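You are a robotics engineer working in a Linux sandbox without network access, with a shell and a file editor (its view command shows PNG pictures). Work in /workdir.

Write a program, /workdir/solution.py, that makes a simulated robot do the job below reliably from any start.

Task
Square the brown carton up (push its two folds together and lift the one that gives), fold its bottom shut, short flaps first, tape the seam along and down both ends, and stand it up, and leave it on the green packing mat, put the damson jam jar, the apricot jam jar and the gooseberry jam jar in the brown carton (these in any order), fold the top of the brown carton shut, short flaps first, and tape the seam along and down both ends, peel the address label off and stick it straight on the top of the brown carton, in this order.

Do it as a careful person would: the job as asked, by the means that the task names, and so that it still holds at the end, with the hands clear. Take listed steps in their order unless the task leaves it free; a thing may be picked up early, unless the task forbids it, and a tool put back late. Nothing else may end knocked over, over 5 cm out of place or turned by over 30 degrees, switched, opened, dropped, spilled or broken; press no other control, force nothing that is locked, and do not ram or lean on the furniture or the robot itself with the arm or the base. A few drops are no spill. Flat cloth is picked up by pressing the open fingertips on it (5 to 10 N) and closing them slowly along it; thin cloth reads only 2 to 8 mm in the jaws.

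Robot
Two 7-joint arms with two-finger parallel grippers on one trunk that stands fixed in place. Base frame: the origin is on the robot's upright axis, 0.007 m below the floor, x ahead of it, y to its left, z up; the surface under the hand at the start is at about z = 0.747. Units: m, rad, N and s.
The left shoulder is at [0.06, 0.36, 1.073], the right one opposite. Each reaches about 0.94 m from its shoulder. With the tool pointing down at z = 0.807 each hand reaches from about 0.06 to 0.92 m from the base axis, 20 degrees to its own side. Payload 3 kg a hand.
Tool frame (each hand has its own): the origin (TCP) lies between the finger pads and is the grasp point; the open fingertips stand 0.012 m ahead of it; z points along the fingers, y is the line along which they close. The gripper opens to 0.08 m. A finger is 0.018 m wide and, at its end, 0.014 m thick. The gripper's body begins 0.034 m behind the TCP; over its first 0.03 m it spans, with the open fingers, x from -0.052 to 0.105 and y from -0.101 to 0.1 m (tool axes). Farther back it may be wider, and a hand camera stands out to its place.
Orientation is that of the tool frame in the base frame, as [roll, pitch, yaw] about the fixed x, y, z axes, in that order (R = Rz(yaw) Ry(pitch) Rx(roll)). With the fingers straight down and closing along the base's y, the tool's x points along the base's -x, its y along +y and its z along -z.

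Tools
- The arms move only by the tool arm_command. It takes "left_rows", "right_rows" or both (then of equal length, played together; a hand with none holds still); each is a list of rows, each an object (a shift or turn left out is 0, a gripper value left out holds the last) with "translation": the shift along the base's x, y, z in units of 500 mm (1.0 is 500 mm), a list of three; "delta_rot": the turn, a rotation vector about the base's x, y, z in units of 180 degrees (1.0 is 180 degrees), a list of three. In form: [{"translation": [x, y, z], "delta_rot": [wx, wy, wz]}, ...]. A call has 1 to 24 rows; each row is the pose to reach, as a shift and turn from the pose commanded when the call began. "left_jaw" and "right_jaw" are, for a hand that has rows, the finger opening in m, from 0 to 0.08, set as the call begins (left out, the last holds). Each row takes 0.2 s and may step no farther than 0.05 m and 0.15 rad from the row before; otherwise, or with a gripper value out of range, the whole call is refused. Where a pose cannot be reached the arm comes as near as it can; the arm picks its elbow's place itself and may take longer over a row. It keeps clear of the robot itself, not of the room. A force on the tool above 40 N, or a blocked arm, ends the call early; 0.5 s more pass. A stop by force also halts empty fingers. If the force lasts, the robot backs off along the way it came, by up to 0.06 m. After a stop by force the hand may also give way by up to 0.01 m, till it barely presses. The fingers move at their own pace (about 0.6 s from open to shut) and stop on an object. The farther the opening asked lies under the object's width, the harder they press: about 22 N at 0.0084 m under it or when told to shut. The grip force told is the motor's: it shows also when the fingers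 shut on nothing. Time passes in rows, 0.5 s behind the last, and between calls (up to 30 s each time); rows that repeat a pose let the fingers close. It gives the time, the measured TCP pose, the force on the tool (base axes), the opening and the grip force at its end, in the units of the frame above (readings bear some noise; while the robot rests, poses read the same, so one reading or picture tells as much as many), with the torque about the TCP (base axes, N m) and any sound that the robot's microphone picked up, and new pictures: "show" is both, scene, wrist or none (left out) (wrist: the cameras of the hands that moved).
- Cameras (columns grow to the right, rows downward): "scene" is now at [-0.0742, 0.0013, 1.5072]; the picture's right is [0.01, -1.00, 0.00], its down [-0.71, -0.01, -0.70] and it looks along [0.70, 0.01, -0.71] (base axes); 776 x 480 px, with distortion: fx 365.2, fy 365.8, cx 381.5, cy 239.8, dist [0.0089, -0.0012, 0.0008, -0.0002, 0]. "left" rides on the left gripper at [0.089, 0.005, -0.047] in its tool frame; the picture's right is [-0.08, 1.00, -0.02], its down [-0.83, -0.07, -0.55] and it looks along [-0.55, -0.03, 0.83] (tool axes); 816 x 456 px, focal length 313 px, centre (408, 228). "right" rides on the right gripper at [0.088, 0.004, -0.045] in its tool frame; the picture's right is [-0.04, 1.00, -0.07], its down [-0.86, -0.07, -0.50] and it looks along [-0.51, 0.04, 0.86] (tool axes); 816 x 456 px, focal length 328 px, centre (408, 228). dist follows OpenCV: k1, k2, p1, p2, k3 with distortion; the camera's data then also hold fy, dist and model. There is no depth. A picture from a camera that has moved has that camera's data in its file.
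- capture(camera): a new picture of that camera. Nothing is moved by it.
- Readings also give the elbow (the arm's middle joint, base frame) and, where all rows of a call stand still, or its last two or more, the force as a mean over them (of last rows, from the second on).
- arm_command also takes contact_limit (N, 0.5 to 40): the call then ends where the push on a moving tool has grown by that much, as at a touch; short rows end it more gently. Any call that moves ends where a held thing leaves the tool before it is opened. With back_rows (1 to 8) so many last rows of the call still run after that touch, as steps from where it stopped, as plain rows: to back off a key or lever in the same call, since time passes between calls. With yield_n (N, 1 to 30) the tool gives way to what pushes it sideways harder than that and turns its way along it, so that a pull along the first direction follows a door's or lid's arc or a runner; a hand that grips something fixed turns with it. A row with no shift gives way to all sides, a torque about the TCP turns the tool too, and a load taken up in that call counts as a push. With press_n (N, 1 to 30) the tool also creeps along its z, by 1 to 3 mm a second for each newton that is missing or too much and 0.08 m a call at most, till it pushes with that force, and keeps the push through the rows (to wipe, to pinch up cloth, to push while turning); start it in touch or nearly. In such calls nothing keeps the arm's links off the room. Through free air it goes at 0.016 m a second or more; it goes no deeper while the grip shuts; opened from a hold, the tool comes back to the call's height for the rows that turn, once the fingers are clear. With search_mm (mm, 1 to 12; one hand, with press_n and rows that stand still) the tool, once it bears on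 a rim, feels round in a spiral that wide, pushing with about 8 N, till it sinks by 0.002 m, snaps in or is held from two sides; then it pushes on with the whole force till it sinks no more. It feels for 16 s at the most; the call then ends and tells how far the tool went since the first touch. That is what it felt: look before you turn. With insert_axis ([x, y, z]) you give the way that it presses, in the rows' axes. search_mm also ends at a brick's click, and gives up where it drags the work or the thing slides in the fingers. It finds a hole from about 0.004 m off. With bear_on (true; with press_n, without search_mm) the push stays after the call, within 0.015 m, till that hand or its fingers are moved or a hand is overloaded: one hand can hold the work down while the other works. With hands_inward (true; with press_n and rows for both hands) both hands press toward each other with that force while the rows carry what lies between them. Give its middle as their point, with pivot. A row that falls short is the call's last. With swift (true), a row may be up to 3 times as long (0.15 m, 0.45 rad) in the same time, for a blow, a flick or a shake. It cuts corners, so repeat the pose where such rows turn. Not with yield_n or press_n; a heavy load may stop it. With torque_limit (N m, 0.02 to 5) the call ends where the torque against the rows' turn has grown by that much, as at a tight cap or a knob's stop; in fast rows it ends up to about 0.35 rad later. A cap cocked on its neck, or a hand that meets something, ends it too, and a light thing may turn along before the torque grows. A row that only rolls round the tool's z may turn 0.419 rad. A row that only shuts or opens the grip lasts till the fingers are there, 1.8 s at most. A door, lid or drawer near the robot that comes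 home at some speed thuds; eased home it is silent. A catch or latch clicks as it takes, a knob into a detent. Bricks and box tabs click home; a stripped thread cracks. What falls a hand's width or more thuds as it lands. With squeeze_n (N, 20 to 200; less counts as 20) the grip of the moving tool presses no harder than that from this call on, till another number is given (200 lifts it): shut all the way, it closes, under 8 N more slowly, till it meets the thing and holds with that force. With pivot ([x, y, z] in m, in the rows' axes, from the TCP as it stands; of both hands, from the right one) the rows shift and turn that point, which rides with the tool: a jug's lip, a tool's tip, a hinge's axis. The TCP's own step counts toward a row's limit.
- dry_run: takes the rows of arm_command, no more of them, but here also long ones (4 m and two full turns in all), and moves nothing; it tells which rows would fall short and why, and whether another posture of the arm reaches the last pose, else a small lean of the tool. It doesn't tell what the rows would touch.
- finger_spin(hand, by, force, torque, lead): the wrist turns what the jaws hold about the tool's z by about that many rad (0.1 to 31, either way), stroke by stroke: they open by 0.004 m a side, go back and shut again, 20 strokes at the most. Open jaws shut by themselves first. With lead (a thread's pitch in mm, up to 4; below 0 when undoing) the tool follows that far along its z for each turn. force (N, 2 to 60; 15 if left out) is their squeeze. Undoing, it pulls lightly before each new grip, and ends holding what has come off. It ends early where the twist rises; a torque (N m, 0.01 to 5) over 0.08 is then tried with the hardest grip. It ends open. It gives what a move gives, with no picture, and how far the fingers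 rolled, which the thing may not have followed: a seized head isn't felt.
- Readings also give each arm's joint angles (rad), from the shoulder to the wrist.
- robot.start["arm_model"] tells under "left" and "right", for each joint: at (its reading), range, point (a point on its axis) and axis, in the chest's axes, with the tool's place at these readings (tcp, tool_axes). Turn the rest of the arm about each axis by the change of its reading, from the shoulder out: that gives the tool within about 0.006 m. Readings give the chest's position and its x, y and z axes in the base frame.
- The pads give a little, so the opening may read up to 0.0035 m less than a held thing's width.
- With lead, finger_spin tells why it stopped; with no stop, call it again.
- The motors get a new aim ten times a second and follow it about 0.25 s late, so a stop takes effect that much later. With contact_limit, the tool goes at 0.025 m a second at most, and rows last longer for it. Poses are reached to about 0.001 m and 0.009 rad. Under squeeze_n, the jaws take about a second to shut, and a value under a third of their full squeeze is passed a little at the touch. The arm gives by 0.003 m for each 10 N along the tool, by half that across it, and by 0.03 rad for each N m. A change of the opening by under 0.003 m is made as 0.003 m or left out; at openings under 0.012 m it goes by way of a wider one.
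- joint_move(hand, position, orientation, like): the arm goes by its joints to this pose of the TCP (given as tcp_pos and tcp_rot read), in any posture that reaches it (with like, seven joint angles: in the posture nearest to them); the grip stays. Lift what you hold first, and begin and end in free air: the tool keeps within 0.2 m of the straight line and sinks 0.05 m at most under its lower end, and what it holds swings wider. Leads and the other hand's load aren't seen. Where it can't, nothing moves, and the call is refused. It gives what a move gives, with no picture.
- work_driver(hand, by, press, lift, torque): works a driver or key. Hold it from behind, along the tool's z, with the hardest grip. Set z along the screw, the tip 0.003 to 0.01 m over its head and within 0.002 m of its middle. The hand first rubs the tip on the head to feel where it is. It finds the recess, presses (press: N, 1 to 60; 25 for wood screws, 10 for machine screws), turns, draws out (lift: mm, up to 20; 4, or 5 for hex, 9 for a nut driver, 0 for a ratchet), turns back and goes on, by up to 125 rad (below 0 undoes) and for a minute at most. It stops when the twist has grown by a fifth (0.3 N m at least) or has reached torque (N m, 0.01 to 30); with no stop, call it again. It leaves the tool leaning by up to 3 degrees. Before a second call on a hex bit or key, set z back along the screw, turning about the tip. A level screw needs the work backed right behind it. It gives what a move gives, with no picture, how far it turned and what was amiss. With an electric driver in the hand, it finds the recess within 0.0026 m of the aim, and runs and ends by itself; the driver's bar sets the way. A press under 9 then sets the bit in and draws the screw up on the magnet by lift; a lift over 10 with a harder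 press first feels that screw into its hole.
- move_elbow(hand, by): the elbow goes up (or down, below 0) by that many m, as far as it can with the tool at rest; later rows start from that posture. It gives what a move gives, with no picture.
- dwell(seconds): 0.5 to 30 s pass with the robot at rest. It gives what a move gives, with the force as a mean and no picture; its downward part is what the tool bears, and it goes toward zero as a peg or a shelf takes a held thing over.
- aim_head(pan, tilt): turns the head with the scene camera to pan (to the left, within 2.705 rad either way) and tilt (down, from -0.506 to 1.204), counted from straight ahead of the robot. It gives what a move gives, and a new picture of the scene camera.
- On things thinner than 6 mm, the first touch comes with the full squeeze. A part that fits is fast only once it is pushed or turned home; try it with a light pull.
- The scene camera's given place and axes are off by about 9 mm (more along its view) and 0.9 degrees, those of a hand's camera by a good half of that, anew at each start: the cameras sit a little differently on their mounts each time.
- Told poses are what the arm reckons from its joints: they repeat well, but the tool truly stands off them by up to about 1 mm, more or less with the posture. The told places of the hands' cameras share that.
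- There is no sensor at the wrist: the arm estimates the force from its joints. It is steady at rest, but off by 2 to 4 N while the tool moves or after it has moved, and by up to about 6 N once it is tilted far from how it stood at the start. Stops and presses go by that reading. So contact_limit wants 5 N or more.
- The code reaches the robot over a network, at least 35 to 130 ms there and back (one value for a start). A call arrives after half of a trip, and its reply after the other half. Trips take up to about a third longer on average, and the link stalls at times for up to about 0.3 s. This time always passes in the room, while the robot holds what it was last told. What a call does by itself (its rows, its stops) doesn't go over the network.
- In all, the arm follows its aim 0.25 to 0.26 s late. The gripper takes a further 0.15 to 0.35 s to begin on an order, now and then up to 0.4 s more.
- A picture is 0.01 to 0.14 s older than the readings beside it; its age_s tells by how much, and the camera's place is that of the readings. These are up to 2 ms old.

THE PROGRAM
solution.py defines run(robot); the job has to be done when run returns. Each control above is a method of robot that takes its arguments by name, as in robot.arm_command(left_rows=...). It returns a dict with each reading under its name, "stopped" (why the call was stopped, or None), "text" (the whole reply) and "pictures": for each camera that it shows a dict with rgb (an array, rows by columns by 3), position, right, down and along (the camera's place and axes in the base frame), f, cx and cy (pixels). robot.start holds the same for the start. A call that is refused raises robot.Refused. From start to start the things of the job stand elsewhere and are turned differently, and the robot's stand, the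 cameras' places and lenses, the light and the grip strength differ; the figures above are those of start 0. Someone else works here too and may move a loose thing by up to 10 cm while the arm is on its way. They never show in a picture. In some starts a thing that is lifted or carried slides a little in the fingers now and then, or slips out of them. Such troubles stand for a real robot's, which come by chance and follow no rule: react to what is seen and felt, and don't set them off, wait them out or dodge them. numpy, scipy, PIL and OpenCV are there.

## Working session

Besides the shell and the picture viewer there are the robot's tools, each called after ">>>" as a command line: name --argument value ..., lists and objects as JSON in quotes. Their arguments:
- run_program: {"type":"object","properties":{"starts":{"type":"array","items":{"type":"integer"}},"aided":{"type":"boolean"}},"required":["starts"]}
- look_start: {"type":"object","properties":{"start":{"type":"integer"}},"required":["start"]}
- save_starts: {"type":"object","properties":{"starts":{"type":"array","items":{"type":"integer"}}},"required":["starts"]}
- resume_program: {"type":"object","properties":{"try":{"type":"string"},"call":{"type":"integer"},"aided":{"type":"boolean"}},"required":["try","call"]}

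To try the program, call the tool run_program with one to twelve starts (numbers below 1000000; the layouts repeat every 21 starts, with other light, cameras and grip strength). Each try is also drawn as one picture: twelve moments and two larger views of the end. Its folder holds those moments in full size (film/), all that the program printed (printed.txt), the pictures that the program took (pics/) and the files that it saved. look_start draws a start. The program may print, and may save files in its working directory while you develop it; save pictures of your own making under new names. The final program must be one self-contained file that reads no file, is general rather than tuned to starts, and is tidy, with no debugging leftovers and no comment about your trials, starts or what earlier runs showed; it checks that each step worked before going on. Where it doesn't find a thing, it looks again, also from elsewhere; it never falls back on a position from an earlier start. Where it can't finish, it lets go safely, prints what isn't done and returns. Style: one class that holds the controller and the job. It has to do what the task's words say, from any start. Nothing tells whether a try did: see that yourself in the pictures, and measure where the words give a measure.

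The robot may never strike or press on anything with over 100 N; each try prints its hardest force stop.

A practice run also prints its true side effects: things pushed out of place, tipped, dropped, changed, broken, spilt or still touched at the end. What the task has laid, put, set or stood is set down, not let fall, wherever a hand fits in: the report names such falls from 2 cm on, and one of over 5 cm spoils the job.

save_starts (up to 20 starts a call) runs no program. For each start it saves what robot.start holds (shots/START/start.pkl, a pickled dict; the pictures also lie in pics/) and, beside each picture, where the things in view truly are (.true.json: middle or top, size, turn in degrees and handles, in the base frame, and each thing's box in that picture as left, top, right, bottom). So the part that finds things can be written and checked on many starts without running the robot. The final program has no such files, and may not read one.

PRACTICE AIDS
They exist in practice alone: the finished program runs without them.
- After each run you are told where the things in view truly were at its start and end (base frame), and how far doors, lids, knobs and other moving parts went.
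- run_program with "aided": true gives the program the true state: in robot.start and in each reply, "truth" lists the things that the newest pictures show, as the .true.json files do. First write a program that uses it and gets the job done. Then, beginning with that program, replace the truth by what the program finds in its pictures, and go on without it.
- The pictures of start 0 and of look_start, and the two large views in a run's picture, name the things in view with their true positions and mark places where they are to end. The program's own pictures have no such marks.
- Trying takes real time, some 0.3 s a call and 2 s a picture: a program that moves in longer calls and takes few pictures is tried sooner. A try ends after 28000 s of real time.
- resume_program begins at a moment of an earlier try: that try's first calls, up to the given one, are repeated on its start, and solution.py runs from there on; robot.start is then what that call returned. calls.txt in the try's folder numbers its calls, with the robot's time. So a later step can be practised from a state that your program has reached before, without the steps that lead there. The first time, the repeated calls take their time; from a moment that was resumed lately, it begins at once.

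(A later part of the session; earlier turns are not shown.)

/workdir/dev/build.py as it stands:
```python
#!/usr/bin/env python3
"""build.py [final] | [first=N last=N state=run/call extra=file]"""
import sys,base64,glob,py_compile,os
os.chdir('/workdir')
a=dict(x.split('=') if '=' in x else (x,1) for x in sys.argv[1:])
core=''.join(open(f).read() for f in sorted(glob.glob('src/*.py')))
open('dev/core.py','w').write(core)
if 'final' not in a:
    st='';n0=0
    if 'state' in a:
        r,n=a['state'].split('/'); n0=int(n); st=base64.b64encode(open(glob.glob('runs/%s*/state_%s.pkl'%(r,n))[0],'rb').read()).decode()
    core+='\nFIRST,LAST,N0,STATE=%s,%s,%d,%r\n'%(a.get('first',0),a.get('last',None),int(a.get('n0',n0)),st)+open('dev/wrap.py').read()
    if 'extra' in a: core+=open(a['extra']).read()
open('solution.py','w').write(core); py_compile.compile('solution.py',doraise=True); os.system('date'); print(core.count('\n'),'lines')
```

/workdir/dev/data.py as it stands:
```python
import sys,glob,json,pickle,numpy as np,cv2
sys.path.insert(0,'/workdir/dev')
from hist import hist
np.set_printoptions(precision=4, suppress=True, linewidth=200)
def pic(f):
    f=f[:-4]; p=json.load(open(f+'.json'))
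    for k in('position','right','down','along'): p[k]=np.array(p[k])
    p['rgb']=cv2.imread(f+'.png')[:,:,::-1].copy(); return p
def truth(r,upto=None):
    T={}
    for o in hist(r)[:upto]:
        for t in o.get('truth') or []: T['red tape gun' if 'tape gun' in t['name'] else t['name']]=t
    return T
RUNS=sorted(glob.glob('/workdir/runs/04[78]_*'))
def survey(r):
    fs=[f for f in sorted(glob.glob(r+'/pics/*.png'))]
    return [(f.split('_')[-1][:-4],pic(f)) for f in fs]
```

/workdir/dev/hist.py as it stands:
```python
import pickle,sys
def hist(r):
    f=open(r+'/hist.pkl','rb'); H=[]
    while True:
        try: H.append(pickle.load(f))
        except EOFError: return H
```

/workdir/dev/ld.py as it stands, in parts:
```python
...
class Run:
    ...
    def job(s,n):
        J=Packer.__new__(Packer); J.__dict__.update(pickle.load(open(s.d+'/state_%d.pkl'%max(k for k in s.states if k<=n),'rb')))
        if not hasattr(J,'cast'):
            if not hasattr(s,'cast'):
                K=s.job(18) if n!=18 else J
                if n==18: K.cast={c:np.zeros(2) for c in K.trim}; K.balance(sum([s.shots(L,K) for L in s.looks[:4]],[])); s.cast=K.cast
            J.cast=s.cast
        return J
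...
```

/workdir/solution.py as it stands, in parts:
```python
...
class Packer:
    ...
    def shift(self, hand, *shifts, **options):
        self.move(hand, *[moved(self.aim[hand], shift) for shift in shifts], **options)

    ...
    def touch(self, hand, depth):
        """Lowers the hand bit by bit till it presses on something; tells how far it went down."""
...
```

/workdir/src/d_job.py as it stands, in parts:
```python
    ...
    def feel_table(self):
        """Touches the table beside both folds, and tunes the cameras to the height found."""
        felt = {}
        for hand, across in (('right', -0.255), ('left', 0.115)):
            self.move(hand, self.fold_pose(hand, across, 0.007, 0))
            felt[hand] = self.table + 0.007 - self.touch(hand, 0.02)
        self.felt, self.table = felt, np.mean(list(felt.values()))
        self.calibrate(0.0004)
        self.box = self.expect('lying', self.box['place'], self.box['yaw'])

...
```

```bash
cd /workdir; cat > dev/look_stop.py <<'EOF'
def run(robot):
    print('\n'.join(l for l in robot.start['text'].split('\n') if not any(w in l for w in ('joint','elbow','chest','head pan','moment'))))
    for c in ('right','left'): robot.capture(camera=c)
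EOF
cp dev/look_stop.py solution.py
```

```text
(no output)
```

>>> resume_program --try "086_start151" --call 106

```text
start 151: the program ran to its end; ended at 158 s after 2 calls; force stops 1, the hardest at 40 N; side effects: none; picture: runs/087_start151/film.png
truly, at the start (base frame, m): green packing mat top [0.737, -0.029, 0.743], turned -90.0 degrees; damson jam jar middle [0.593, -0.264, 0.776], turned 98.0 degrees; brown carton inside top [0.685, 0.04, 0.817], turned -90.0 degrees; apricot jam jar middle [0.867, -0.238, 0.776], turned 166.0 degrees; gooseberry jam jar middle [0.765, -0.251, 0.776], turned -152.0 degrees; address label middle [0.668, 0.265, 0.818], turned -90.0 degrees; brown carton right bottom flap middle [0.647, -0.13, 0.747], turned to -0.0 degrees (shut 90.0, open 0.0); brown carton back bottom flap middle [0.643, -0.1, 0.754], turned to 0.0 degrees (shut 90.0, open 0.0); brown carton left bottom flap middle [0.647, 0.071, 0.751], turned to 0.0 degrees (shut 90.0, open 0.0); brown carton front bottom flap middle [0.643, 0.04, 0.745], turned to 0.0 degrees (shut 90.0, open 0.0); label feeder middle [0.708, 0.266, 0.781], turned -90.0 degrees; brown carton right wall middle [0.727, -0.13, 0.747], turned to 2.0 degrees (shut 90.0, open 0.0); brown carton back wall middle [0.727, -0.099, 0.754], turned to 178.0 degrees (shut 90.0, open 0.0); brown carton left wall middle [0.727, 0.071, 0.751], turned to 2.0 degrees (shut 90.0, open 0.0); red tape gun middle [0.786, -0.381, 0.772], turned -49.0 degrees; brown carton back top flap middle [0.811, -0.099, 0.754], turned to 0.0 degrees (shut 90.0, open 0.0)
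truly, at the end (base frame, m): brown carton middle [0.605, 0.022, 0.745], turned -81.0 degrees; green packing mat top [0.737, -0.029, 0.743], turned -90.0 degrees; brown carton inside top [0.564, 0.015, 0.817], turned -81.0 degrees; brown carton left wall middle [0.6, 0.052, 0.751], turned to 2.0 degrees (shut 90.0, open 0.0); brown carton left top flap middle [0.679, 0.064, 0.751], turned to 0.0 degrees (shut 90.0, open 0.0); brown carton back wall middle [0.627, -0.116, 0.754], turned to 178.0 degrees (shut 90.0, open 0.0); brown carton left bottom flap middle [0.521, 0.039, 0.751], turned to 0.0 degrees (shut 90.0, open 0.0); brown carton back top flap middle [0.71, -0.103, 0.754], turned to 0.0 degrees (shut 90.0, open 0.0); brown carton front top flap middle [0.688, 0.035, 0.745], turned to 0.0 degrees (shut 90.0, open 0.0); brown carton back bottom flap middle [0.544, -0.129, 0.754], turned to 0.0 degrees (shut 90.0, open 0.0); brown carton front bottom flap middle [0.522, 0.009, 0.745], turned to 0.1 degrees (shut 90.0, open 0.0); label feeder middle [0.708, 0.266, 0.781], turned -90.0 degrees; red tape gun middle [0.786, -0.381, 0.772], turned -49.0 degrees
truly, parts that move: brown carton right bottom flap turns from 90 (shut) to 0 (open) degrees: -0 at the start, -0 to -0 on the way, -0 at the end; brown carton back bottom flap turns from 90 (shut) to 0 (open) degrees: 0 at the start, 0 to 0 on the way, 0 at the end; brown carton left bottom flap turns from 90 (shut) to 0 (open) degrees: 0 at the start, 0 to 0 on the way, 0 at the end; brown carton front bottom flap turns from 90 (shut) to 0 (open) degrees: 0 at the start, 0 to 0.1 on the way, 0.1 at the end; brown carton right wall turns from 90 (shut) to 0 (open) degrees: 2 at the start, 2 to 2 on the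 way, 2 at the end; brown carton back wall turns from 90 (shut) to 0 (open) degrees: 178 at the start, 178 to 178 on the way, 178 at the end; brown carton left wall turns from 90 (shut) to 0 (open) degrees: 2 at the start, 2 to 2 on the way, 2 at the end; brown carton back top flap turns from 90 (shut) to 0 (open) degrees: 0 at the start, 0 to 0 on the way, 0 at the end
t: 157.4
left_tcp_pos: [0.5881, 0.1402, 0.7564]
left_tcp_rot: [-3.141, 0.087, 1.726]
left_wrist_force: [1.9, 0.1, 3.1]
left_grip_width: 0.05
left_gripper_force: 0.1
right_tcp_pos: [0.6472, -0.2349, 0.7603]
right_tcp_rot: [-3.138, 0.045, -1.415]
right_wrist_force: [-1.7, 1.2, 1.0]
right_grip_width: 0.0497
right_gripper_force: 0.0
stops so far: 1, the hardest at 40 N
stopped in row 4 (left hand): the force on the tool passed its limit at 40 N (the readings are from after the stop); the commanded pose is now the measured one
```

>>> resume_program --try "086_start156" --call 513

```text
start 156: the program ran to its end; ended at 889 s after 2 calls; force stops 1, the hardest at 40 N; side effects: jam label is still touched; picture: runs/088_start156/film.png
truly, at the start (base frame, m): brown carton middle [0.683, -0.007, 0.74], turned -84.0 degrees; green packing mat top [0.713, -0.11, 0.738], turned -94.0 degrees; damson jam jar middle [0.549, -0.326, 0.77], turned -116.0 degrees; brown carton inside top [0.641, -0.011, 0.812], turned -84.0 degrees; apricot jam jar middle [0.641, -0.34, 0.77], turned -97.0 degrees; gooseberry jam jar middle [0.726, -0.353, 0.77], turned 58.0 degrees; address label middle [0.719, 0.229, 0.814], turned -131.0 degrees; label feeder middle [0.748, 0.203, 0.776], turned -131.0 degrees; brown carton left wall middle [0.68, 0.023, 0.747], turned to 2.0 degrees (shut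 90.0, open 0.0); brown carton left bottom flap middle [0.6, 0.015, 0.747], turned to 0.0 degrees (shut 90.0, open 0.0); brown carton left top flap middle [0.759, 0.032, 0.747], turned to 0.0 degrees (shut 90.0, open 0.0); red tape gun middle [0.715, -0.501, 0.767], turned 58.0 degrees; brown carton front bottom flap middle [0.6, -0.016, 0.74], turned to 0.0 degrees (shut 90.0, open 0.0); brown carton front top flap middle [0.766, 0.002, 0.74], turned to 0.0 degrees (shut 90.0, open 0.0); brown carton right bottom flap middle [0.622, -0.184, 0.743], turned to -0.0 degrees (shut 90.0, open 0.0); brown carton back bottom flap middle [0.614, -0.155, 0.749], turned to 0.0 degrees (shut 90.0, open 0.0)
truly, at the end (base frame, m): brown carton middle [0.685, -0.028, 0.788], turned -3.0 degrees; address label middle [0.72, 0.228, 0.821], turned -131.0 degrees; label feeder middle [0.748, 0.203, 0.776], turned -131.0 degrees; brown carton front top flap middle [0.683, -0.064, 0.836], turned to 90.3 degrees (shut 90.0, open 0.0); brown carton back top flap middle [0.682, -0.136, 0.836], turned to 90.3 degrees (shut 90.0, open 0.0); brown carton back wall middle [0.68, -0.172, 0.788], turned to 90.9 degrees (shut 90.0, open 0.0); red tape gun middle [0.714, -0.5, 0.767], turned 58.0 degrees; brown carton left top flap middle [0.617, -0.097, 0.833], turned to 89.9 degrees (shut 90.0, open 0.0); brown carton right top flap middle [0.749, -0.104, 0.833], turned to 89.9 degrees (shut 90.0, open 0.0); brown carton left wall middle [0.581, -0.096, 0.788], turned to 89.1 degrees (shut 90.0, open 0.0); brown carton right wall middle [0.784, -0.105, 0.788], turned to 89.1 degrees (shut 90.0, open 0.0)
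truly, parts that move: brown carton left wall turns from 90 (shut) to 0 (open) degrees: 2 at the start, 2 to 135 on the way, 89.1 at the end; brown carton left bottom flap turns from 90 (shut) to 0 (open) degrees: 0 at the start, 0 to 151.2 on the way, 89.7 at the end; brown carton left top flap turns from 90 (shut) to 0 (open) degrees: 0 at the start, -105.4 to 90.1 on the way, 89.9 at the end; brown carton front bottom flap turns from 90 (shut) to 0 (open) degrees: 0 at the start, 0 to 90.4 on the way, 90 at the end; brown carton front top flap turns from 90 (shut) to 0 (open) degrees: 0 at the start, -102.9 to 90.3 on the way, 90.3 at the end; brown carton right bottom flap turns from 90 (shut) to 0 (open) degrees: -0 at the start, -0 to 151.4 on the way, 89.7 at the end; brown carton back bottom flap turns from 90 (shut) to 0 (open) degrees: 0 at the start, -0.2 to 90.4 on the way, 90 at the end; brown carton right wall turns from 90 (shut) to 0 (open) degrees: 2 at the start, 2 to 135 on the way, 89.1 at the end
t: 888.3
left_tcp_pos: [0.6905, 0.2523, 0.8265]
left_tcp_rot: [-2.095, 0.0, -2.291]
left_wrist_force: [-2.1, -1.6, 0.7]
left_mean force: [-0.63, -0.34, 2.07]
left_grip_width: 0.0004
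left_gripper_force: 43.0
right_tcp_pos: [0.6616, -0.34, 1.0789]
right_tcp_rot: [3.138, 0.262, -1.573]
right_wrist_force: [1.5, 0.3, 1.5]
right_mean force: [1.74, 0.25, 1.77]
right_grip_width: 0.0799
right_gripper_force: 0.0
stops so far: 1, the hardest at 40 N
stopped in row 1 (left hand): the force on the tool passed its limit at 40 N (the readings are from after the stop); the commanded pose is now the measured one
```

```bash
cd /workdir/dev; ./build.py final; cd ..; diff dev/final_076.py solution.py; python3 -c "
import cv2,glob,numpy as np
f=[sorted(glob.glob(f'runs/{r}/pics/*{c}.png'))[-1] for r,c in (('087_start151','right'),('087_start151','left'),('088_start156','left'))]
cv2.imwrite('dev/pics/v_stop.png',np.hstack([cv2.imread(x)[130:456,190:630] for x in f]))"
```

```text
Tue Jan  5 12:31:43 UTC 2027
1410 lines
610c610,611
<         gun = max((self.settle(shots, self.gun_shape, {**found, 'yaw': found['yaw'] + skew}) for skew in (0, -0.12, 0.12)),
---
>         guesses = [{**found, 'yaw': found['yaw'] + skew} for skew in (0, -0.12, 0.12)] + [self.gun]
>         gun = max((self.settle(shots, self.gun_shape, guess) for guess in guesses if guess),
649a651,653
>         if self.label:
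>             last_seen = {**self.label, 'place': vec(*self.label['place'][:2], self.table + FEEDER)}
>             likely.append(self.fit(shots, self.sheet_shape(LABEL, 'white'), last_seen, slack, (10, 6, 4, 3, 3)))
680c684,685
<             return found and np.linalg.norm(found['place'] - thing['place']) < 0.012
---
>             return (found and np.linalg.norm(found['place'] - thing['place']) < 0.012
>                     and abs(wrap(found.get('yaw', 0) - thing.get('yaw', 0))) < 10 * DEG)
```

View /workdir/dev/pics/v_stop.png

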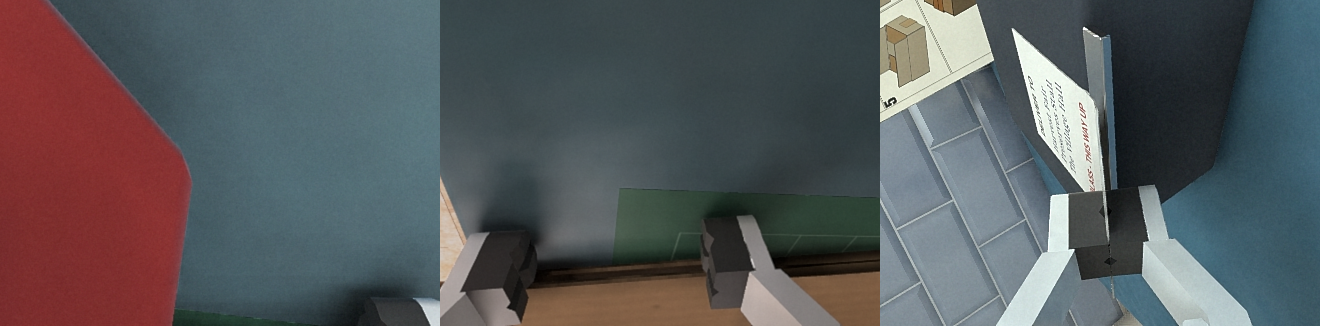

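```bash
cd /workdir; sed -n '/    def touch/,/@staticmethod/p' solution.py; sed -n '/    def fold_pose/,/def push_square/p' solution.py; python3 - <<'EOF'
def rd(p): return [(float(l.split()[1]),l.split(None,3)[3].strip()) for l in open(p)]
a=rd('/workdir/runs/086_start151/calls.txt'); print(' '.join(f"{i+1}:{a[i][1][0]}{a[i][0]-a[i-1][0]:.1f}" for i in range(80,107)))
EOF
cd dev; OMP_NUM_THREADS=1 python3 - <<'EOF'
from ld import *
for d in sorted(glob.glob('/workdir/runs/074_*')):
    R=Run(d); J=R.job(200); T=[L.T['green packing mat'] for L in R.looks if 'green packing mat' in L.T]
    H=R.H; k=max(i for i,o in enumerate(H) if 'feel_table' in o['who'])
    kr=[o for o in H[:k+2] if 'feel_table' in o['who']]
    print(d[-3:],{h:round(1e3*(v-J.table),1) for h,v in J.felt.items()},'left Fz at last steps',[o['left_wrist_force'][2] for o in H[k-2:k+2]],'z',[round(1e3*(o['left_tcp_pos'][2]-0.012-J.felt['left']),1) for o in H[k-2:k+2]])
EOF
```

```text
    def touch(self, hand, depth):
        """Lowers the hand bit by bit till it presses on something; tells how far it went down."""
        height, idle = self.aim[hand][0][2], self.force(hand)[2]
        for _ in range(int(depth / 0.0015)):
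            self.shift(hand, -0.0015 * Z)
            if self.force(hand)[2] - idle > 6:
                return height - self.pose(hand)[0][2]
        raise InterruptedError('nothing to touch')

    @staticmethod
    def fold_pose(self, hand, across, height, tilt):
        """The fingertips' inner edge beside the lying carton."""
        left = self.ahead_and_left()[1]
        point = vec(*self.box['place'][:2], self.felt.get(hand, self.table) + height) + across * left
        return tip(point, leaning(SIDE[hand] * left, tilt), -0.009)

    def push_square(self):
81:a0.9 82:d1.1 83:c0.1 84:c0.2 85:c0.3 86:a3.0 87:d1.1 88:c0.1 89:a2.0 90:a1.6 91:a0.8 92:a0.8 93:a0.8 94:a0.8 95:a0.8 96:a0.8 97:a0.8 98:a1.0 99:a0.9 100:a0.8 101:a0.8 102:a0.8 103:a0.8 104:a0.8 105:a0.8 106:a1.9 107:a1.2
126 {'right': np.float64(-0.2), 'left': np.float64(0.0)} left Fz at last steps [3.3, 5.6, 8.9, -0.1] z [np.float64(0.0), np.float64(0.0), np.float64(0.0), np.float64(1.2)]
128 {'right': np.float64(0.0), 'left': np.float64(-0.2)} left Fz at last steps [3.7, 5.9, 9.9, 1.6] z [np.float64(0.1), np.float64(0.1), np.float64(0.0), np.float64(1.2)]
129 {'right': np.float64(0.3), 'left': np.float64(-0.0)} left Fz at last steps [0.3, 4.2, 6.5, 2.8] z [np.float64(0.4), np.float64(0.0), np.float64(0.0), np.float64(1.0)]
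130 {'right': np.float64(-0.1), 'left': np.float64(0.0)} left Fz at last steps [-0.3, 3.5, 6.5, 2.9] z [np.float64(0.2), np.float64(0.0), np.float64(0.0), np.float64(0.8)]
131 {'right': np.float64(-0.2), 'left': np.float64(0.2)} left Fz at last steps [-1.9, 2.2, 5.2, -1.1] z [np.float64(0.1), np.float64(0.0), np.float64(0.0), np.float64(1.4)]
132 {'right': np.float64(-0.1), 'left': np.float64(-0.1)} left Fz at last steps [-1.4, 0.0, 4.8, 1.8] z [np.float64(0.2), np.float64(0.0), np.float64(0.0), np.float64(1.4)]
134 {'right': np.float64(-0.1), 'left': np.float64(-0.2)} left Fz at last steps [0.4, 1.9, 6.4, -0.2] z [np.float64(0.0), np.float64(0.0), np.float64(0.0), np.float64(0.9)]
135 {'right': np.float64(-0.0), 'left': np.float64(0.1)} left Fz at last steps [2.3, 2.5, 6.8, 2.8] z [np.float64(1.2), np.float64(-0.1), np.float64(0.0), np.float64(0.9)]
137 {'right': np.float64(0.0), 'left': np.float64(-0.2)} left Fz at last steps [2.0, 4.2, 6.3, 1.5] z [np.float64(1.2), np.float64(0.0), np.float64(0.0), np.float64(1.3)]
138 {'right': np.float64(0.1), 'left': np.float64(-0.3)} left Fz at last steps [0.6, 4.2, 8.6, 1.3] z [np.float64(0.1), np.float64(0.0), np.float64(0.0), np.float64(1.3)]
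139 {'right': np.float64(0.0), 'left': np.float64(-0.3)} left Fz at last steps [2.2, 3.9, 8.2, 2.9] z [np.float64(0.0), np.float64(0.0), np.float64(0.0), np.float64(1.2)]
140 {'right': np.float64(0.0), 'left': np.float64(-0.2)} left Fz at last steps [1.4, 4.2, 8.6, 0.9] z [np.float64(0.0), np.float64(0.0), np.float64(0.0), np.float64(1.2)]
```

```bash
cd /workdir/dev; python3 - <<'EOF'
p='/workdir/src/d_job.py'; s=open(p).read()
a="            felt[hand] = self.table + 0.007 - self.touch(hand, 0.02)\n"
b=a+"            self.shift(hand, 0.006 * Z)\n"
if b not in s:
    assert s.count(a)==1; open(p,'w').write(s.replace(a,b))
EOF
./build.py final; cd ..; diff dev/final_076.py solution.py | grep -c '^>'; sed -n '/def feel_table/,/def square_up/p' solution.py; python3 -c "import ast;ast.parse(open('solution.py').read())"; grep -n "open(\|truth\|pickle\|imwrite" solution.py; cp solution.py dev/final_089.py; md5sum solution.py
```

```text
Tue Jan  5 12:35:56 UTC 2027
1411 lines
8
    def feel_table(self):
        """Touches the table beside both folds, and tunes the cameras to the height found."""
        felt = {}
        for hand, across in (('right', -0.255), ('left', 0.115)):
            self.move(hand, self.fold_pose(hand, across, 0.007, 0))
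            felt[hand] = self.table + 0.007 - self.touch(hand, 0.02)
            self.shift(hand, 0.006 * Z)
        self.felt, self.table = felt, np.mean(list(felt.values()))
        self.calibrate(0.0004)
        self.box = self.expect('lying', self.box['place'], self.box['yaw'])

    def square_up(self):
ec2e7e85ed1a75004e9aa818d9ea0784  solution.py
```

>>> run_program --starts '[163,165,166,167,168,169,170,171,172,173,177,185]'

```text
start 163: the program ran to its end; ended at 949 s after 568 calls; force stops 0; side effects: none; picture: runs/089_start163/film.png
truly, at the start (base frame, m): green packing mat top [0.724, -0.02, 0.735], turned -84.0 degrees; damson jam jar middle [0.626, -0.257, 0.766], turned -78.0 degrees; brown carton inside top [0.665, 0.045, 0.809], turned -84.0 degrees; apricot jam jar middle [0.699, -0.244, 0.766], turned -124.0 degrees; gooseberry jam jar middle [0.601, -0.333, 0.766], turned -88.0 degrees; address label middle [0.625, 0.267, 0.81], turned -84.0 degrees; brown carton left bottom flap middle [0.624, 0.071, 0.743], turned to 0.0 degrees (shut 90.0, open 0.0); brown carton front bottom flap middle [0.623, 0.04, 0.737], turned to 0.0 degrees (shut 90.0, open 0.0); label feeder middle [0.664, 0.271, 0.773], turned -84.0 degrees; brown carton left wall middle [0.703, 0.079, 0.743], turned to 2.0 degrees (shut 90.0, open 0.0); brown carton right bottom flap middle [0.645, -0.128, 0.739], turned to -0.0 degrees (shut 90.0, open 0.0); brown carton back bottom flap middle [0.638, -0.099, 0.746], turned to 0.0 degrees (shut 90.0, open 0.0); brown carton left top flap middle [0.783, 0.087, 0.743], turned to 0.0 degrees (shut 90.0, open 0.0); brown carton front top flap middle [0.79, 0.058, 0.737], turned to 0.0 degrees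 (shut 90.0, open 0.0); brown carton back wall middle [0.721, -0.09, 0.746], turned to 178.0 degrees (shut 90.0, open 0.0); brown carton back top flap middle [0.804, -0.082, 0.746], turned to 0.0 degrees (shut 90.0, open 0.0)
truly, at the end (base frame, m): brown carton middle [0.701, 0.011, 0.785], turned -5.0 degrees; green packing mat top [0.724, -0.02, 0.735], turned -84.0 degrees; address label middle [0.661, -0.023, 0.835], turned -95.0 degrees; label feeder middle [0.664, 0.271, 0.773], turned -84.0 degrees; brown carton back top flap middle [0.692, -0.096, 0.833], turned to 90.2 degrees (shut 90.0, open 0.0); brown carton front top flap middle [0.698, -0.024, 0.833], turned to 90.2 degrees (shut 90.0, open 0.0); brown carton back wall middle [0.689, -0.132, 0.785], turned to 90.2 degrees (shut 90.0, open 0.0); brown carton left top flap middle [0.629, -0.055, 0.829], turned to 89.9 degrees (shut 90.0, open 0.0); brown carton right top flap middle [0.761, -0.066, 0.829], turned to 89.9 degrees (shut 90.0, open 0.0); red tape gun middle [0.815, -0.381, 0.764], turned -14.0 degrees; brown carton left wall middle [0.593, -0.052, 0.785], turned to 89.8 degrees (shut 90.0, open 0.0); brown carton right wall middle [0.796, -0.069, 0.785], turned to 89.8 degrees (shut 90.0, open 0.0)
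truly, parts that move: brown carton left bottom flap turns from 90 (shut) to 0 (open) degrees: 0 at the start, 0 to 150.6 on the way, 89.7 at the end; brown carton front bottom flap turns from 90 (shut) to 0 (open) degrees: 0 at the start, 0 to 90.4 on the way, 90 at the end; brown carton left wall turns from 90 (shut) to 0 (open) degrees: 2 at the start, 2 to 135 on the way, 89.8 at the end; brown carton right bottom flap turns from 90 (shut) to 0 (open) degrees: -0 at the start, -0 to 150.9 on the way, 89.7 at the end; brown carton back bottom flap turns from 90 (shut) to 0 (open) degrees: 0 at the start, -0.1 to 90.4 on the way, 90 at the end; brown carton left top flap turns from 90 (shut) to 0 (open) degrees: 0 at the start, -105.9 to 90.2 on the way, 89.9 at the end; brown carton front top flap turns from 90 (shut) to 0 (open) degrees: 0 at the start, -104.1 to 90.3 on the way, 90.2 at the end; brown carton back wall turns from 90 (shut) to 0 (open) degrees: 178 at the start, 45 to 178 on the way, 90.2 at the end
The carton is packed, taped and labelled.

start 165: the program ran to its end; ended at 985 s after 605 calls; force stops 0; side effects: none; picture: runs/089_start165/film.png
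truly, at the start (base frame, m): brown carton middle [0.738, 0.058, 0.737], turned -103.0 degrees; green packing mat top [0.74, -0.016, 0.735], turned -96.0 degrees; damson jam jar middle [0.61, -0.222, 0.767], turned 102.0 degrees; brown carton inside top [0.697, 0.068, 0.809], turned -103.0 degrees; apricot jam jar middle [0.725, -0.255, 0.767], turned -107.0 degrees; gooseberry jam jar middle [0.889, -0.26, 0.767], turned -126.0 degrees; address label middle [0.615, 0.266, 0.81], turned -99.0 degrees; label feeder middle [0.654, 0.26, 0.773], turned -99.0 degrees; brown carton left bottom flap middle [0.668, 0.106, 0.743], turned to 0.0 degrees (shut 90.0, open 0.0); brown carton front bottom flap middle [0.657, 0.078, 0.737], turned to 0.0 degrees (shut 90.0, open 0.0); brown carton left wall middle [0.745, 0.087, 0.743], turned to 2.0 degrees (shut 90.0, open 0.0); brown carton back bottom flap middle [0.624, -0.058, 0.746], turned to 0.0 degrees (shut 90.0, open 0.0); brown carton right bottom flap middle [0.621, -0.089, 0.74], turned to -0.0 degrees (shut 90.0, open 0.0); brown carton left top flap middle [0.823, 0.069, 0.743], turned to 0.0 degrees (shut 90.0, open 0.0); brown carton right wall middle [0.699, -0.107, 0.74], turned to 2.0 degrees (shut 90.0, open 0.0); brown carton back wall middle [0.706, -0.078, 0.746], turned to 178.0 degrees (shut 90.0, open 0.0)
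truly, at the end (base frame, m): brown carton middle [0.7, -0.013, 0.785], turned -3.0 degrees; green packing mat top [0.74, -0.016, 0.735], turned -96.0 degrees; address label middle [0.662, -0.048, 0.835], turned -93.0 degrees; brown carton back top flap middle [0.696, -0.121, 0.833], turned to 90.1 degrees (shut 90.0, open 0.0); brown carton front top flap middle [0.698, -0.049, 0.833], turned to 90.1 degrees (shut 90.0, open 0.0); label feeder middle [0.654, 0.26, 0.773], turned -99.0 degrees; brown carton back wall middle [0.694, -0.157, 0.785], turned to 90.7 degrees (shut 90.0, open 0.0); brown carton left top flap middle [0.631, -0.081, 0.83], turned to 89.8 degrees (shut 90.0, open 0.0); brown carton right top flap middle [0.763, -0.089, 0.83], turned to 89.8 degrees (shut 90.0, open 0.0); red tape gun middle [0.815, -0.416, 0.764], turned -22.0 degrees; brown carton left wall middle [0.595, -0.079, 0.785], turned to 89.3 degrees (shut 90.0, open 0.0); brown carton right wall middle [0.799, -0.091, 0.785], turned to 89.3 degrees (shut 90.0, open 0.0)
truly, parts that move: brown carton left bottom flap turns from 90 (shut) to 0 (open) degrees: 0 at the start, 0 to 149.2 on the way, 89.7 at the end; brown carton front bottom flap turns from 90 (shut) to 0 (open) degrees: 0 at the start, 0 to 90.4 on the way, 90 at the end; brown carton left wall turns from 90 (shut) to 0 (open) degrees: 2 at the start, 2 to 135 on the way, 89.3 at the end; brown carton back bottom flap turns from 90 (shut) to 0 (open) degrees: 0 at the start, -0.4 to 90.5 on the way, 90 at the end; brown carton right bottom flap turns from 90 (shut) to 0 (open) degrees: -0 at the start, -0 to 153.5 on the way, 89.7 at the end; brown carton left top flap turns from 90 (shut) to 0 (open) degrees: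 0 at the start, -105.3 to 90.1 on the way, 89.8 at the end; brown carton right wall turns from 90 (shut) to 0 (open) degrees: 2 at the start, 2 to 135 on the way, 89.3 at the end; brown carton back wall turns from 90 (shut) to 0 (open) degrees: 178 at the start, 45 to 178 on the way, 90.7 at the end
The carton is packed, taped and labelled.

start 166: the program ran to its end; ended at 942 s after 573 calls; force stops 0; side effects: none; picture: runs/089_start166/film.png
truly, at the start (base frame, m): brown carton middle [0.734, 0.167, 0.747], turned -89.0 degrees; green packing mat top [0.745, 0.098, 0.745], turned -89.0 degrees; damson jam jar middle [0.595, -0.135, 0.776], turned -167.0 degrees; brown carton inside top [0.692, 0.166, 0.819], turned -89.0 degrees; apricot jam jar middle [0.696, -0.15, 0.776], turned -75.0 degrees; gooseberry jam jar middle [0.852, -0.135, 0.776], turned -131.0 degrees; address label middle [0.67, 0.391, 0.821], turned -89.0 degrees; label feeder middle [0.71, 0.392, 0.783], turned -89.0 degrees; brown carton left bottom flap middle [0.653, 0.196, 0.754], turned to 0.0 degrees (shut 90.0, open 0.0); brown carton right bottom flap middle [0.657, -0.004, 0.75], turned to -0.0 degrees (shut 90.0, open 0.0); red tape gun middle [0.813, -0.273, 0.774], turned 33.0 degrees; brown carton front bottom flap middle [0.65, 0.166, 0.747], turned to 0.0 degrees (shut 90.0, open 0.0); brown carton left wall middle [0.733, 0.197, 0.754], turned to 2.0 degrees (shut 90.0, open 0.0); brown carton back bottom flap middle [0.653, 0.026, 0.756], turned to 0.0 degrees (shut 90.0, open 0.0); brown carton right wall middle [0.737, -0.003, 0.75], turned to 2.0 degrees (shut 90.0, open 0.0); brown carton back wall middle [0.737, 0.027, 0.756],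 turned to 178.0 degrees (shut 90.0, open 0.0)
truly, at the end (base frame, m): brown carton middle [0.725, 0.076, 0.795], turned -8.0 degrees; green packing mat top [0.745, 0.098, 0.745], turned -89.0 degrees; address label middle [0.683, 0.046, 0.845], turned -99.0 degrees; brown carton back top flap middle [0.709, -0.031, 0.843], turned to 90.2 degrees (shut 90.0, open 0.0); brown carton front top flap middle [0.719, 0.041, 0.843], turned to 90.2 degrees (shut 90.0, open 0.0); brown carton back wall middle [0.704, -0.066, 0.795], turned to 90.0 degrees (shut 90.0, open 0.0); label feeder middle [0.71, 0.392, 0.783], turned -89.0 degrees; brown carton left top flap middle [0.649, 0.014, 0.84], turned to 89.9 degrees (shut 90.0, open 0.0); red tape gun middle [0.814, -0.273, 0.774], turned 33.0 degrees; brown carton right top flap middle [0.78, -0.005, 0.84], turned to 89.9 degrees (shut 90.0, open 0.0); brown carton left wall middle [0.613, 0.02, 0.795], turned to 90.0 degrees (shut 90.0, open 0.0); brown carton right wall middle [0.815, -0.01, 0.795], turned to 90.0 degrees (shut 90.0, open 0.0)
truly, parts that move: brown carton left bottom flap turns from 90 (shut) to 0 (open) degrees: 0 at the start, 0 to 153.2 on the way, 89.7 at the end; brown carton right bottom flap turns from 90 (shut) to 0 (open) degrees: -0 at the start, -0 to 149.8 on the way, 89.7 at the end; brown carton front bottom flap turns from 90 (shut) to 0 (open) degrees: 0 at the start, 0 to 90.5 on the way, 90 at the end; brown carton left wall turns from 90 (shut) to 0 (open) degrees: 2 at the start, 2 to 135 on the way, 90 at the end; brown carton back bottom flap turns from 90 (shut) to 0 (open) degrees: 0 at the start, -0.1 to 90.5 on the way, 90 at the end; brown carton right wall turns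 from 90 (shut) to 0 (open) degrees: 2 at the start, 2 to 135 on the way, 90 at the end; brown carton back wall turns from 90 (shut) to 0 (open) degrees: 178 at the start, 45 to 178 on the way, 90 at the end; brown carton right top flap turns from 90 (shut) to 0 (open) degrees: -0 at the start, -0.1 to 90 on the way, 89.9 at the end
The carton is packed, taped and labelled.

start 167: the program ran to its end; ended at 72 s after 58 calls; force stops 0; side effects: none; picture: runs/089_start167/film.png
truly, at the start (base frame, m): brown carton middle [0.687, 0.124, 0.747], turned -71.0 degrees; green packing mat top [0.731, 0.043, 0.746], turned -94.0 degrees; damson jam jar middle [0.584, -0.192, 0.776], turned -86.0 degrees; brown carton inside top [0.647, 0.111, 0.819], turned -71.0 degrees; apricot jam jar middle [0.726, -0.194, 0.776], turned 155.0 degrees; gooseberry jam jar middle [0.811, -0.208, 0.776], turned -66.0 degrees; address label middle [0.729, 0.313, 0.821], turned -81.0 degrees; red tape gun middle [0.701, -0.342, 0.775], turned -32.0 degrees; brown carton left bottom flap middle [0.601, 0.127, 0.754], turned to 0.0 degrees (shut 90.0, open 0.0); brown carton right bottom flap middle [0.666, -0.062, 0.75], turned to -0.0 degrees (shut 90.0, open 0.0); brown carton front bottom flap middle [0.607, 0.097, 0.747], turned to 0.0 degrees (shut 90.0, open 0.0); brown carton back bottom flap middle [0.652, -0.035, 0.756], turned to 0.0 degrees (shut 90.0, open 0.0); brown carton left wall middle [0.677, 0.153, 0.754], turned to 2.0 degrees (shut 90.0, open 0.0); label feeder middle [0.768, 0.319, 0.783], turned -81.0 degrees; brown carton left top flap middle [0.753, 0.178, 0.754], turned to 0.0 degrees (shut 90.0, open 0.0); brown carton back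 wall middle [0.732, -0.008, 0.756], turned to 178.0 degrees (shut 90.0, open 0.0)
truly, at the end (base frame, m): brown carton middle [0.687, 0.124, 0.747], turned -71.0 degrees; green packing mat top [0.731, 0.043, 0.746], turned -94.0 degrees; damson jam jar middle [0.584, -0.192, 0.776], turned -86.0 degrees; brown carton inside top [0.647, 0.111, 0.819], turned -71.0 degrees; apricot jam jar middle [0.726, -0.194, 0.776], turned 155.0 degrees; gooseberry jam jar middle [0.811, -0.208, 0.776], turned -66.0 degrees; address label middle [0.729, 0.313, 0.821], turned -81.0 degrees; red tape gun middle [0.701, -0.342, 0.775], turned -32.0 degrees
truly, parts that move: brown carton left bottom flap turns from 90 (shut) to 0 (open) degrees: 0 at the start, 0 to 0 on the way, 0 at the end; brown carton right bottom flap turns from 90 (shut) to 0 (open) degrees: -0 at the start, -0 to -0 on the way, -0 at the end; brown carton front bottom flap turns from 90 (shut) to 0 (open) degrees: 0 at the start, 0 to 0 on the way, 0 at the end; brown carton back bottom flap turns from 90 (shut) to 0 (open) degrees: 0 at the start, 0 to 0 on the way, 0 at the end; brown carton left wall turns from 90 (shut) to 0 (open) degrees: 2 at the start, 2 to 2 on the way, 2 at the end; brown carton left top flap turns from 90 (shut) to 0 (open) degrees: 0 at the start, 0 to 0 on the way, 0 at the end; brown carton back wall turns from 90 (shut) to 0 (open) degrees: 178 at the start, 178 to 178 on the way, 178 at the end; brown carton front top flap turns from 90 (shut) to 0 (open) degrees: 0 at the start, 0 to 0 on the way, 0 at the end
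Not done (the carton is not to be found): make room, square the carton up, fold its bottom shut, tape its bottom, stand it on the mat, put the jars in, fold its top shut, tape its top, stick the label on

start 168: the program ran to its end; ended at 988 s after 570 calls; force stops 0; side effects: none; picture: runs/089_start168/film.png
truly, at the start (base frame, m): brown carton middle [0.743, -0.018, 0.749], turned -99.0 degrees; green packing mat top [0.713, -0.044, 0.747], turned -95.0 degrees; damson jam jar middle [0.518, -0.104, 0.779], turned 65.0 degrees; brown carton inside top [0.701, -0.011, 0.82], turned -99.0 degrees; apricot jam jar middle [0.553, -0.331, 0.779], turned 151.0 degrees; gooseberry jam jar middle [0.771, -0.297, 0.779], turned -94.0 degrees; address label middle [0.778, 0.288, 0.822], turned -85.0 degrees; brown carton left bottom flap middle [0.669, 0.025, 0.755], turned to 0.0 degrees (shut 90.0, open 0.0); brown carton front bottom flap middle [0.66, -0.004, 0.749], turned to 0.0 degrees (shut 90.0, open 0.0); brown carton right bottom flap middle [0.636, -0.173, 0.751], turned to -0.0 degrees (shut 90.0, open 0.0); brown carton back bottom flap middle [0.637, -0.142, 0.757], turned to 0.0 degrees (shut 90.0, open 0.0); brown carton left wall middle [0.748, 0.012, 0.755], turned to 2.0 degrees (shut 90.0, open 0.0); brown carton back wall middle [0.72, -0.156, 0.757], turned to 178.0 degrees (shut 90.0, open 0.0); label feeder middle [0.818, 0.292, 0.784], turned -85.0 degrees; brown carton left top flap middle [0.827, -0.002, 0.755], turned to 0.0 degrees (shut 90.0, open 0.0); brown carton front top flap middle [0.826, -0.032, 0.749], turned to 0.0 degrees (shut 90.0, open 0.0)
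truly, at the end (base frame, m): brown carton middle [0.679, 0.009, 0.797], turned -2.0 degrees; address label middle [0.641, -0.027, 0.847], turned -92.0 degrees; brown carton back top flap middle [0.677, -0.099, 0.845], turned to 90.2 degrees (shut 90.0, open 0.0); brown carton front top flap middle [0.678, -0.027, 0.845], turned to 90.2 degrees (shut 90.0, open 0.0); brown carton back wall middle [0.676, -0.135, 0.797], turned to 91.1 degrees (shut 90.0, open 0.0); brown carton left top flap middle [0.611, -0.06, 0.841], turned to 89.9 degrees (shut 90.0, open 0.0); brown carton right top flap middle [0.743, -0.066, 0.841], turned to 89.9 degrees (shut 90.0, open 0.0); label feeder middle [0.818, 0.292, 0.784], turned -85.0 degrees; brown carton left wall middle [0.576, -0.059, 0.797], turned to 88.9 degrees (shut 90.0, open 0.0); brown carton right wall middle [0.779, -0.067, 0.797], turned to 88.9 degrees (shut 90.0, open 0.0); brown carton front bottom flap middle [0.678, -0.027, 0.749], turned to 90.0 degrees (shut 90.0, open 0.0); red tape gun middle [0.83, -0.442, 0.776], turned -12.0 degrees
truly, parts that move: brown carton left bottom flap turns from 90 (shut) to 0 (open) degrees: 0 at the start, 0 to 152.6 on the way, 89.7 at the end; brown carton front bottom flap turns from 90 (shut) to 0 (open) degrees: 0 at the start, 0 to 90.5 on the way, 90 at the end; brown carton right bottom flap turns from 90 (shut) to 0 (open) degrees: -0 at the start, -0 to 148.5 on the way, 89.7 at the end; brown carton back bottom flap turns from 90 (shut) to 0 (open) degrees: 0 at the start, -0.2 to 90.4 on the way, 90 at the end; brown carton left wall turns from 90 (shut) to 0 (open) degrees: 2 at the start, 2 to 135 on the way, 88.9 at the end; brown carton back wall turns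 from 90 (shut) to 0 (open) degrees: 178 at the start, 45 to 178 on the way, 91.1 at the end; brown carton left top flap turns from 90 (shut) to 0 (open) degrees: 0 at the start, -105.2 to 90 on the way, 89.9 at the end; brown carton front top flap turns from 90 (shut) to 0 (open) degrees: 0 at the start, -104.6 to 90.3 on the way, 90.2 at the end
The carton is packed, taped and labelled.

start 169: the program ran to its end; ended at 1011 s after 584 calls; force stops 0; side effects: none; picture: runs/089_start169/film.png
truly, at the start (base frame, m): green packing mat top [0.766, -0.019, 0.749], turned -96.0 degrees; damson jam jar middle [0.657, -0.217, 0.78], turned -118.0 degrees; brown carton inside top [0.701, 0.096, 0.823], turned -101.0 degrees; apricot jam jar middle [0.74, -0.244, 0.78], turned -144.0 degrees; gooseberry jam jar middle [0.887, -0.251, 0.78], turned 4.0 degrees; address label middle [0.75, 0.293, 0.824], turned -79.0 degrees; brown carton left bottom flap middle [0.67, 0.133, 0.757], turned to 0.0 degrees (shut 90.0, open 0.0); brown carton front bottom flap middle [0.66, 0.104, 0.751], turned to 0.0 degrees (shut 90.0, open 0.0); red tape gun middle [0.787, -0.435, 0.778], turned -38.0 degrees; brown carton left wall middle [0.748, 0.117, 0.757], turned to 2.0 degrees (shut 90.0, open 0.0); brown carton back bottom flap middle [0.633, -0.033, 0.76], turned to 0.0 degrees (shut 90.0, open 0.0); brown carton right bottom flap middle [0.631, -0.063, 0.753], turned to -0.0 degrees (shut 90.0, open 0.0); label feeder middle [0.789, 0.301, 0.787], turned -79.0 degrees; brown carton right wall middle [0.709, -0.079, 0.753], turned to 2.0 degrees (shut 90.0, open 0.0); brown carton back wall middle [0.715, -0.049, 0.76], turned to 178.0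 degrees (shut 90.0, open 0.0); brown carton right top flap middle [0.787, -0.095, 0.753], turned to -0.0 degrees (shut 90.0, open 0.0)
truly, at the end (base frame, m): brown carton middle [0.727, -0.035, 0.799], turned -5.0 degrees; green packing mat top [0.766, -0.019, 0.749], turned -96.0 degrees; address label middle [0.689, -0.068, 0.849], turned -94.0 degrees; brown carton back top flap middle [0.72, -0.143, 0.847], turned to 90.2 degrees (shut 90.0, open 0.0); brown carton front top flap middle [0.724, -0.071, 0.847], turned to 90.2 degrees (shut 90.0, open 0.0); brown carton back wall middle [0.717, -0.179, 0.799], turned to 90.8 degrees (shut 90.0, open 0.0); brown carton left top flap middle [0.656, -0.101, 0.843], turned to 89.9 degrees (shut 90.0, open 0.0); red tape gun middle [0.787, -0.436, 0.778], turned -38.0 degrees; brown carton right top flap middle [0.788, -0.113, 0.843], turned to 89.9 degrees (shut 90.0, open 0.0); label feeder middle [0.789, 0.301, 0.787], turned -79.0 degrees; brown carton left wall middle [0.621, -0.099, 0.799], turned to 89.2 degrees (shut 90.0, open 0.0); brown carton right wall middle [0.824, -0.115, 0.799], turned to 89.2 degrees (shut 90.0, open 0.0)
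truly, parts that move: brown carton left bottom flap turns from 90 (shut) to 0 (open) degrees: 0 at the start, 0 to 151.1 on the way, 89.7 at the end; brown carton front bottom flap turns from 90 (shut) to 0 (open) degrees: 0 at the start, 0 to 90.4 on the way, 90 at the end; brown carton left wall turns from 90 (shut) to 0 (open) degrees: 2 at the start, 2 to 135 on the way, 89.2 at the end; brown carton back bottom flap turns from 90 (shut) to 0 (open) degrees: 0 at the start, -0.2 to 90.4 on the way, 90 at the end; brown carton right bottom flap turns from 90 (shut) to 0 (open) degrees: -0 at the start, -0 to 150.4 on the way, 89.7 at the end; brown carton right wall turns from 90 (shut) to 0 (open) degrees: 2 at the start, 2 to 91.5 on the way, 89.2 at the end; brown carton back wall turns from 90 (shut) to 0 (open) degrees: 178 at the start, 45 to 178 on the way, 90.8 at the end; brown carton right top flap turns from 90 (shut) to 0 (open) degrees: -0 at the start, -0.5 to 90 on the way, 89.9 at the end
The carton is packed, taped and labelled.

start 170: the program ran to its end; ended at 954 s after 584 calls; force stops 0; side effects: none; picture: runs/089_start170/film.png
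truly, at the start (base frame, m): brown carton middle [0.718, -0.063, 0.746], turned -87.0 degrees; green packing mat top [0.755, -0.143, 0.745], turned -95.0 degrees; damson jam jar middle [0.612, -0.372, 0.777], turned 48.0 degrees; brown carton inside top [0.676, -0.065, 0.818], turned -87.0 degrees; apricot jam jar middle [0.726, -0.4, 0.777], turned -106.0 degrees; gooseberry jam jar middle [0.841, -0.422, 0.777], turned 93.0 degrees; address label middle [0.702, 0.202, 0.82], turned -94.0 degrees; label feeder middle [0.741, 0.199, 0.782], turned -94.0 degrees; brown carton left bottom flap middle [0.637, -0.036, 0.753], turned to 0.0 degrees (shut 90.0, open 0.0); brown carton left wall middle [0.716, -0.033, 0.753], turned to 2.0 degrees (shut 90.0, open 0.0); brown carton front bottom flap middle [0.634, -0.067, 0.746], turned to 0.0 degrees (shut 90.0, open 0.0); brown carton left top flap middle [0.796, -0.029, 0.753], turned to 0.0 degrees (shut 90.0, open 0.0); brown carton front top flap middle [0.802, -0.059, 0.746], turned to 0.0 degrees (shut 90.0, open 0.0)
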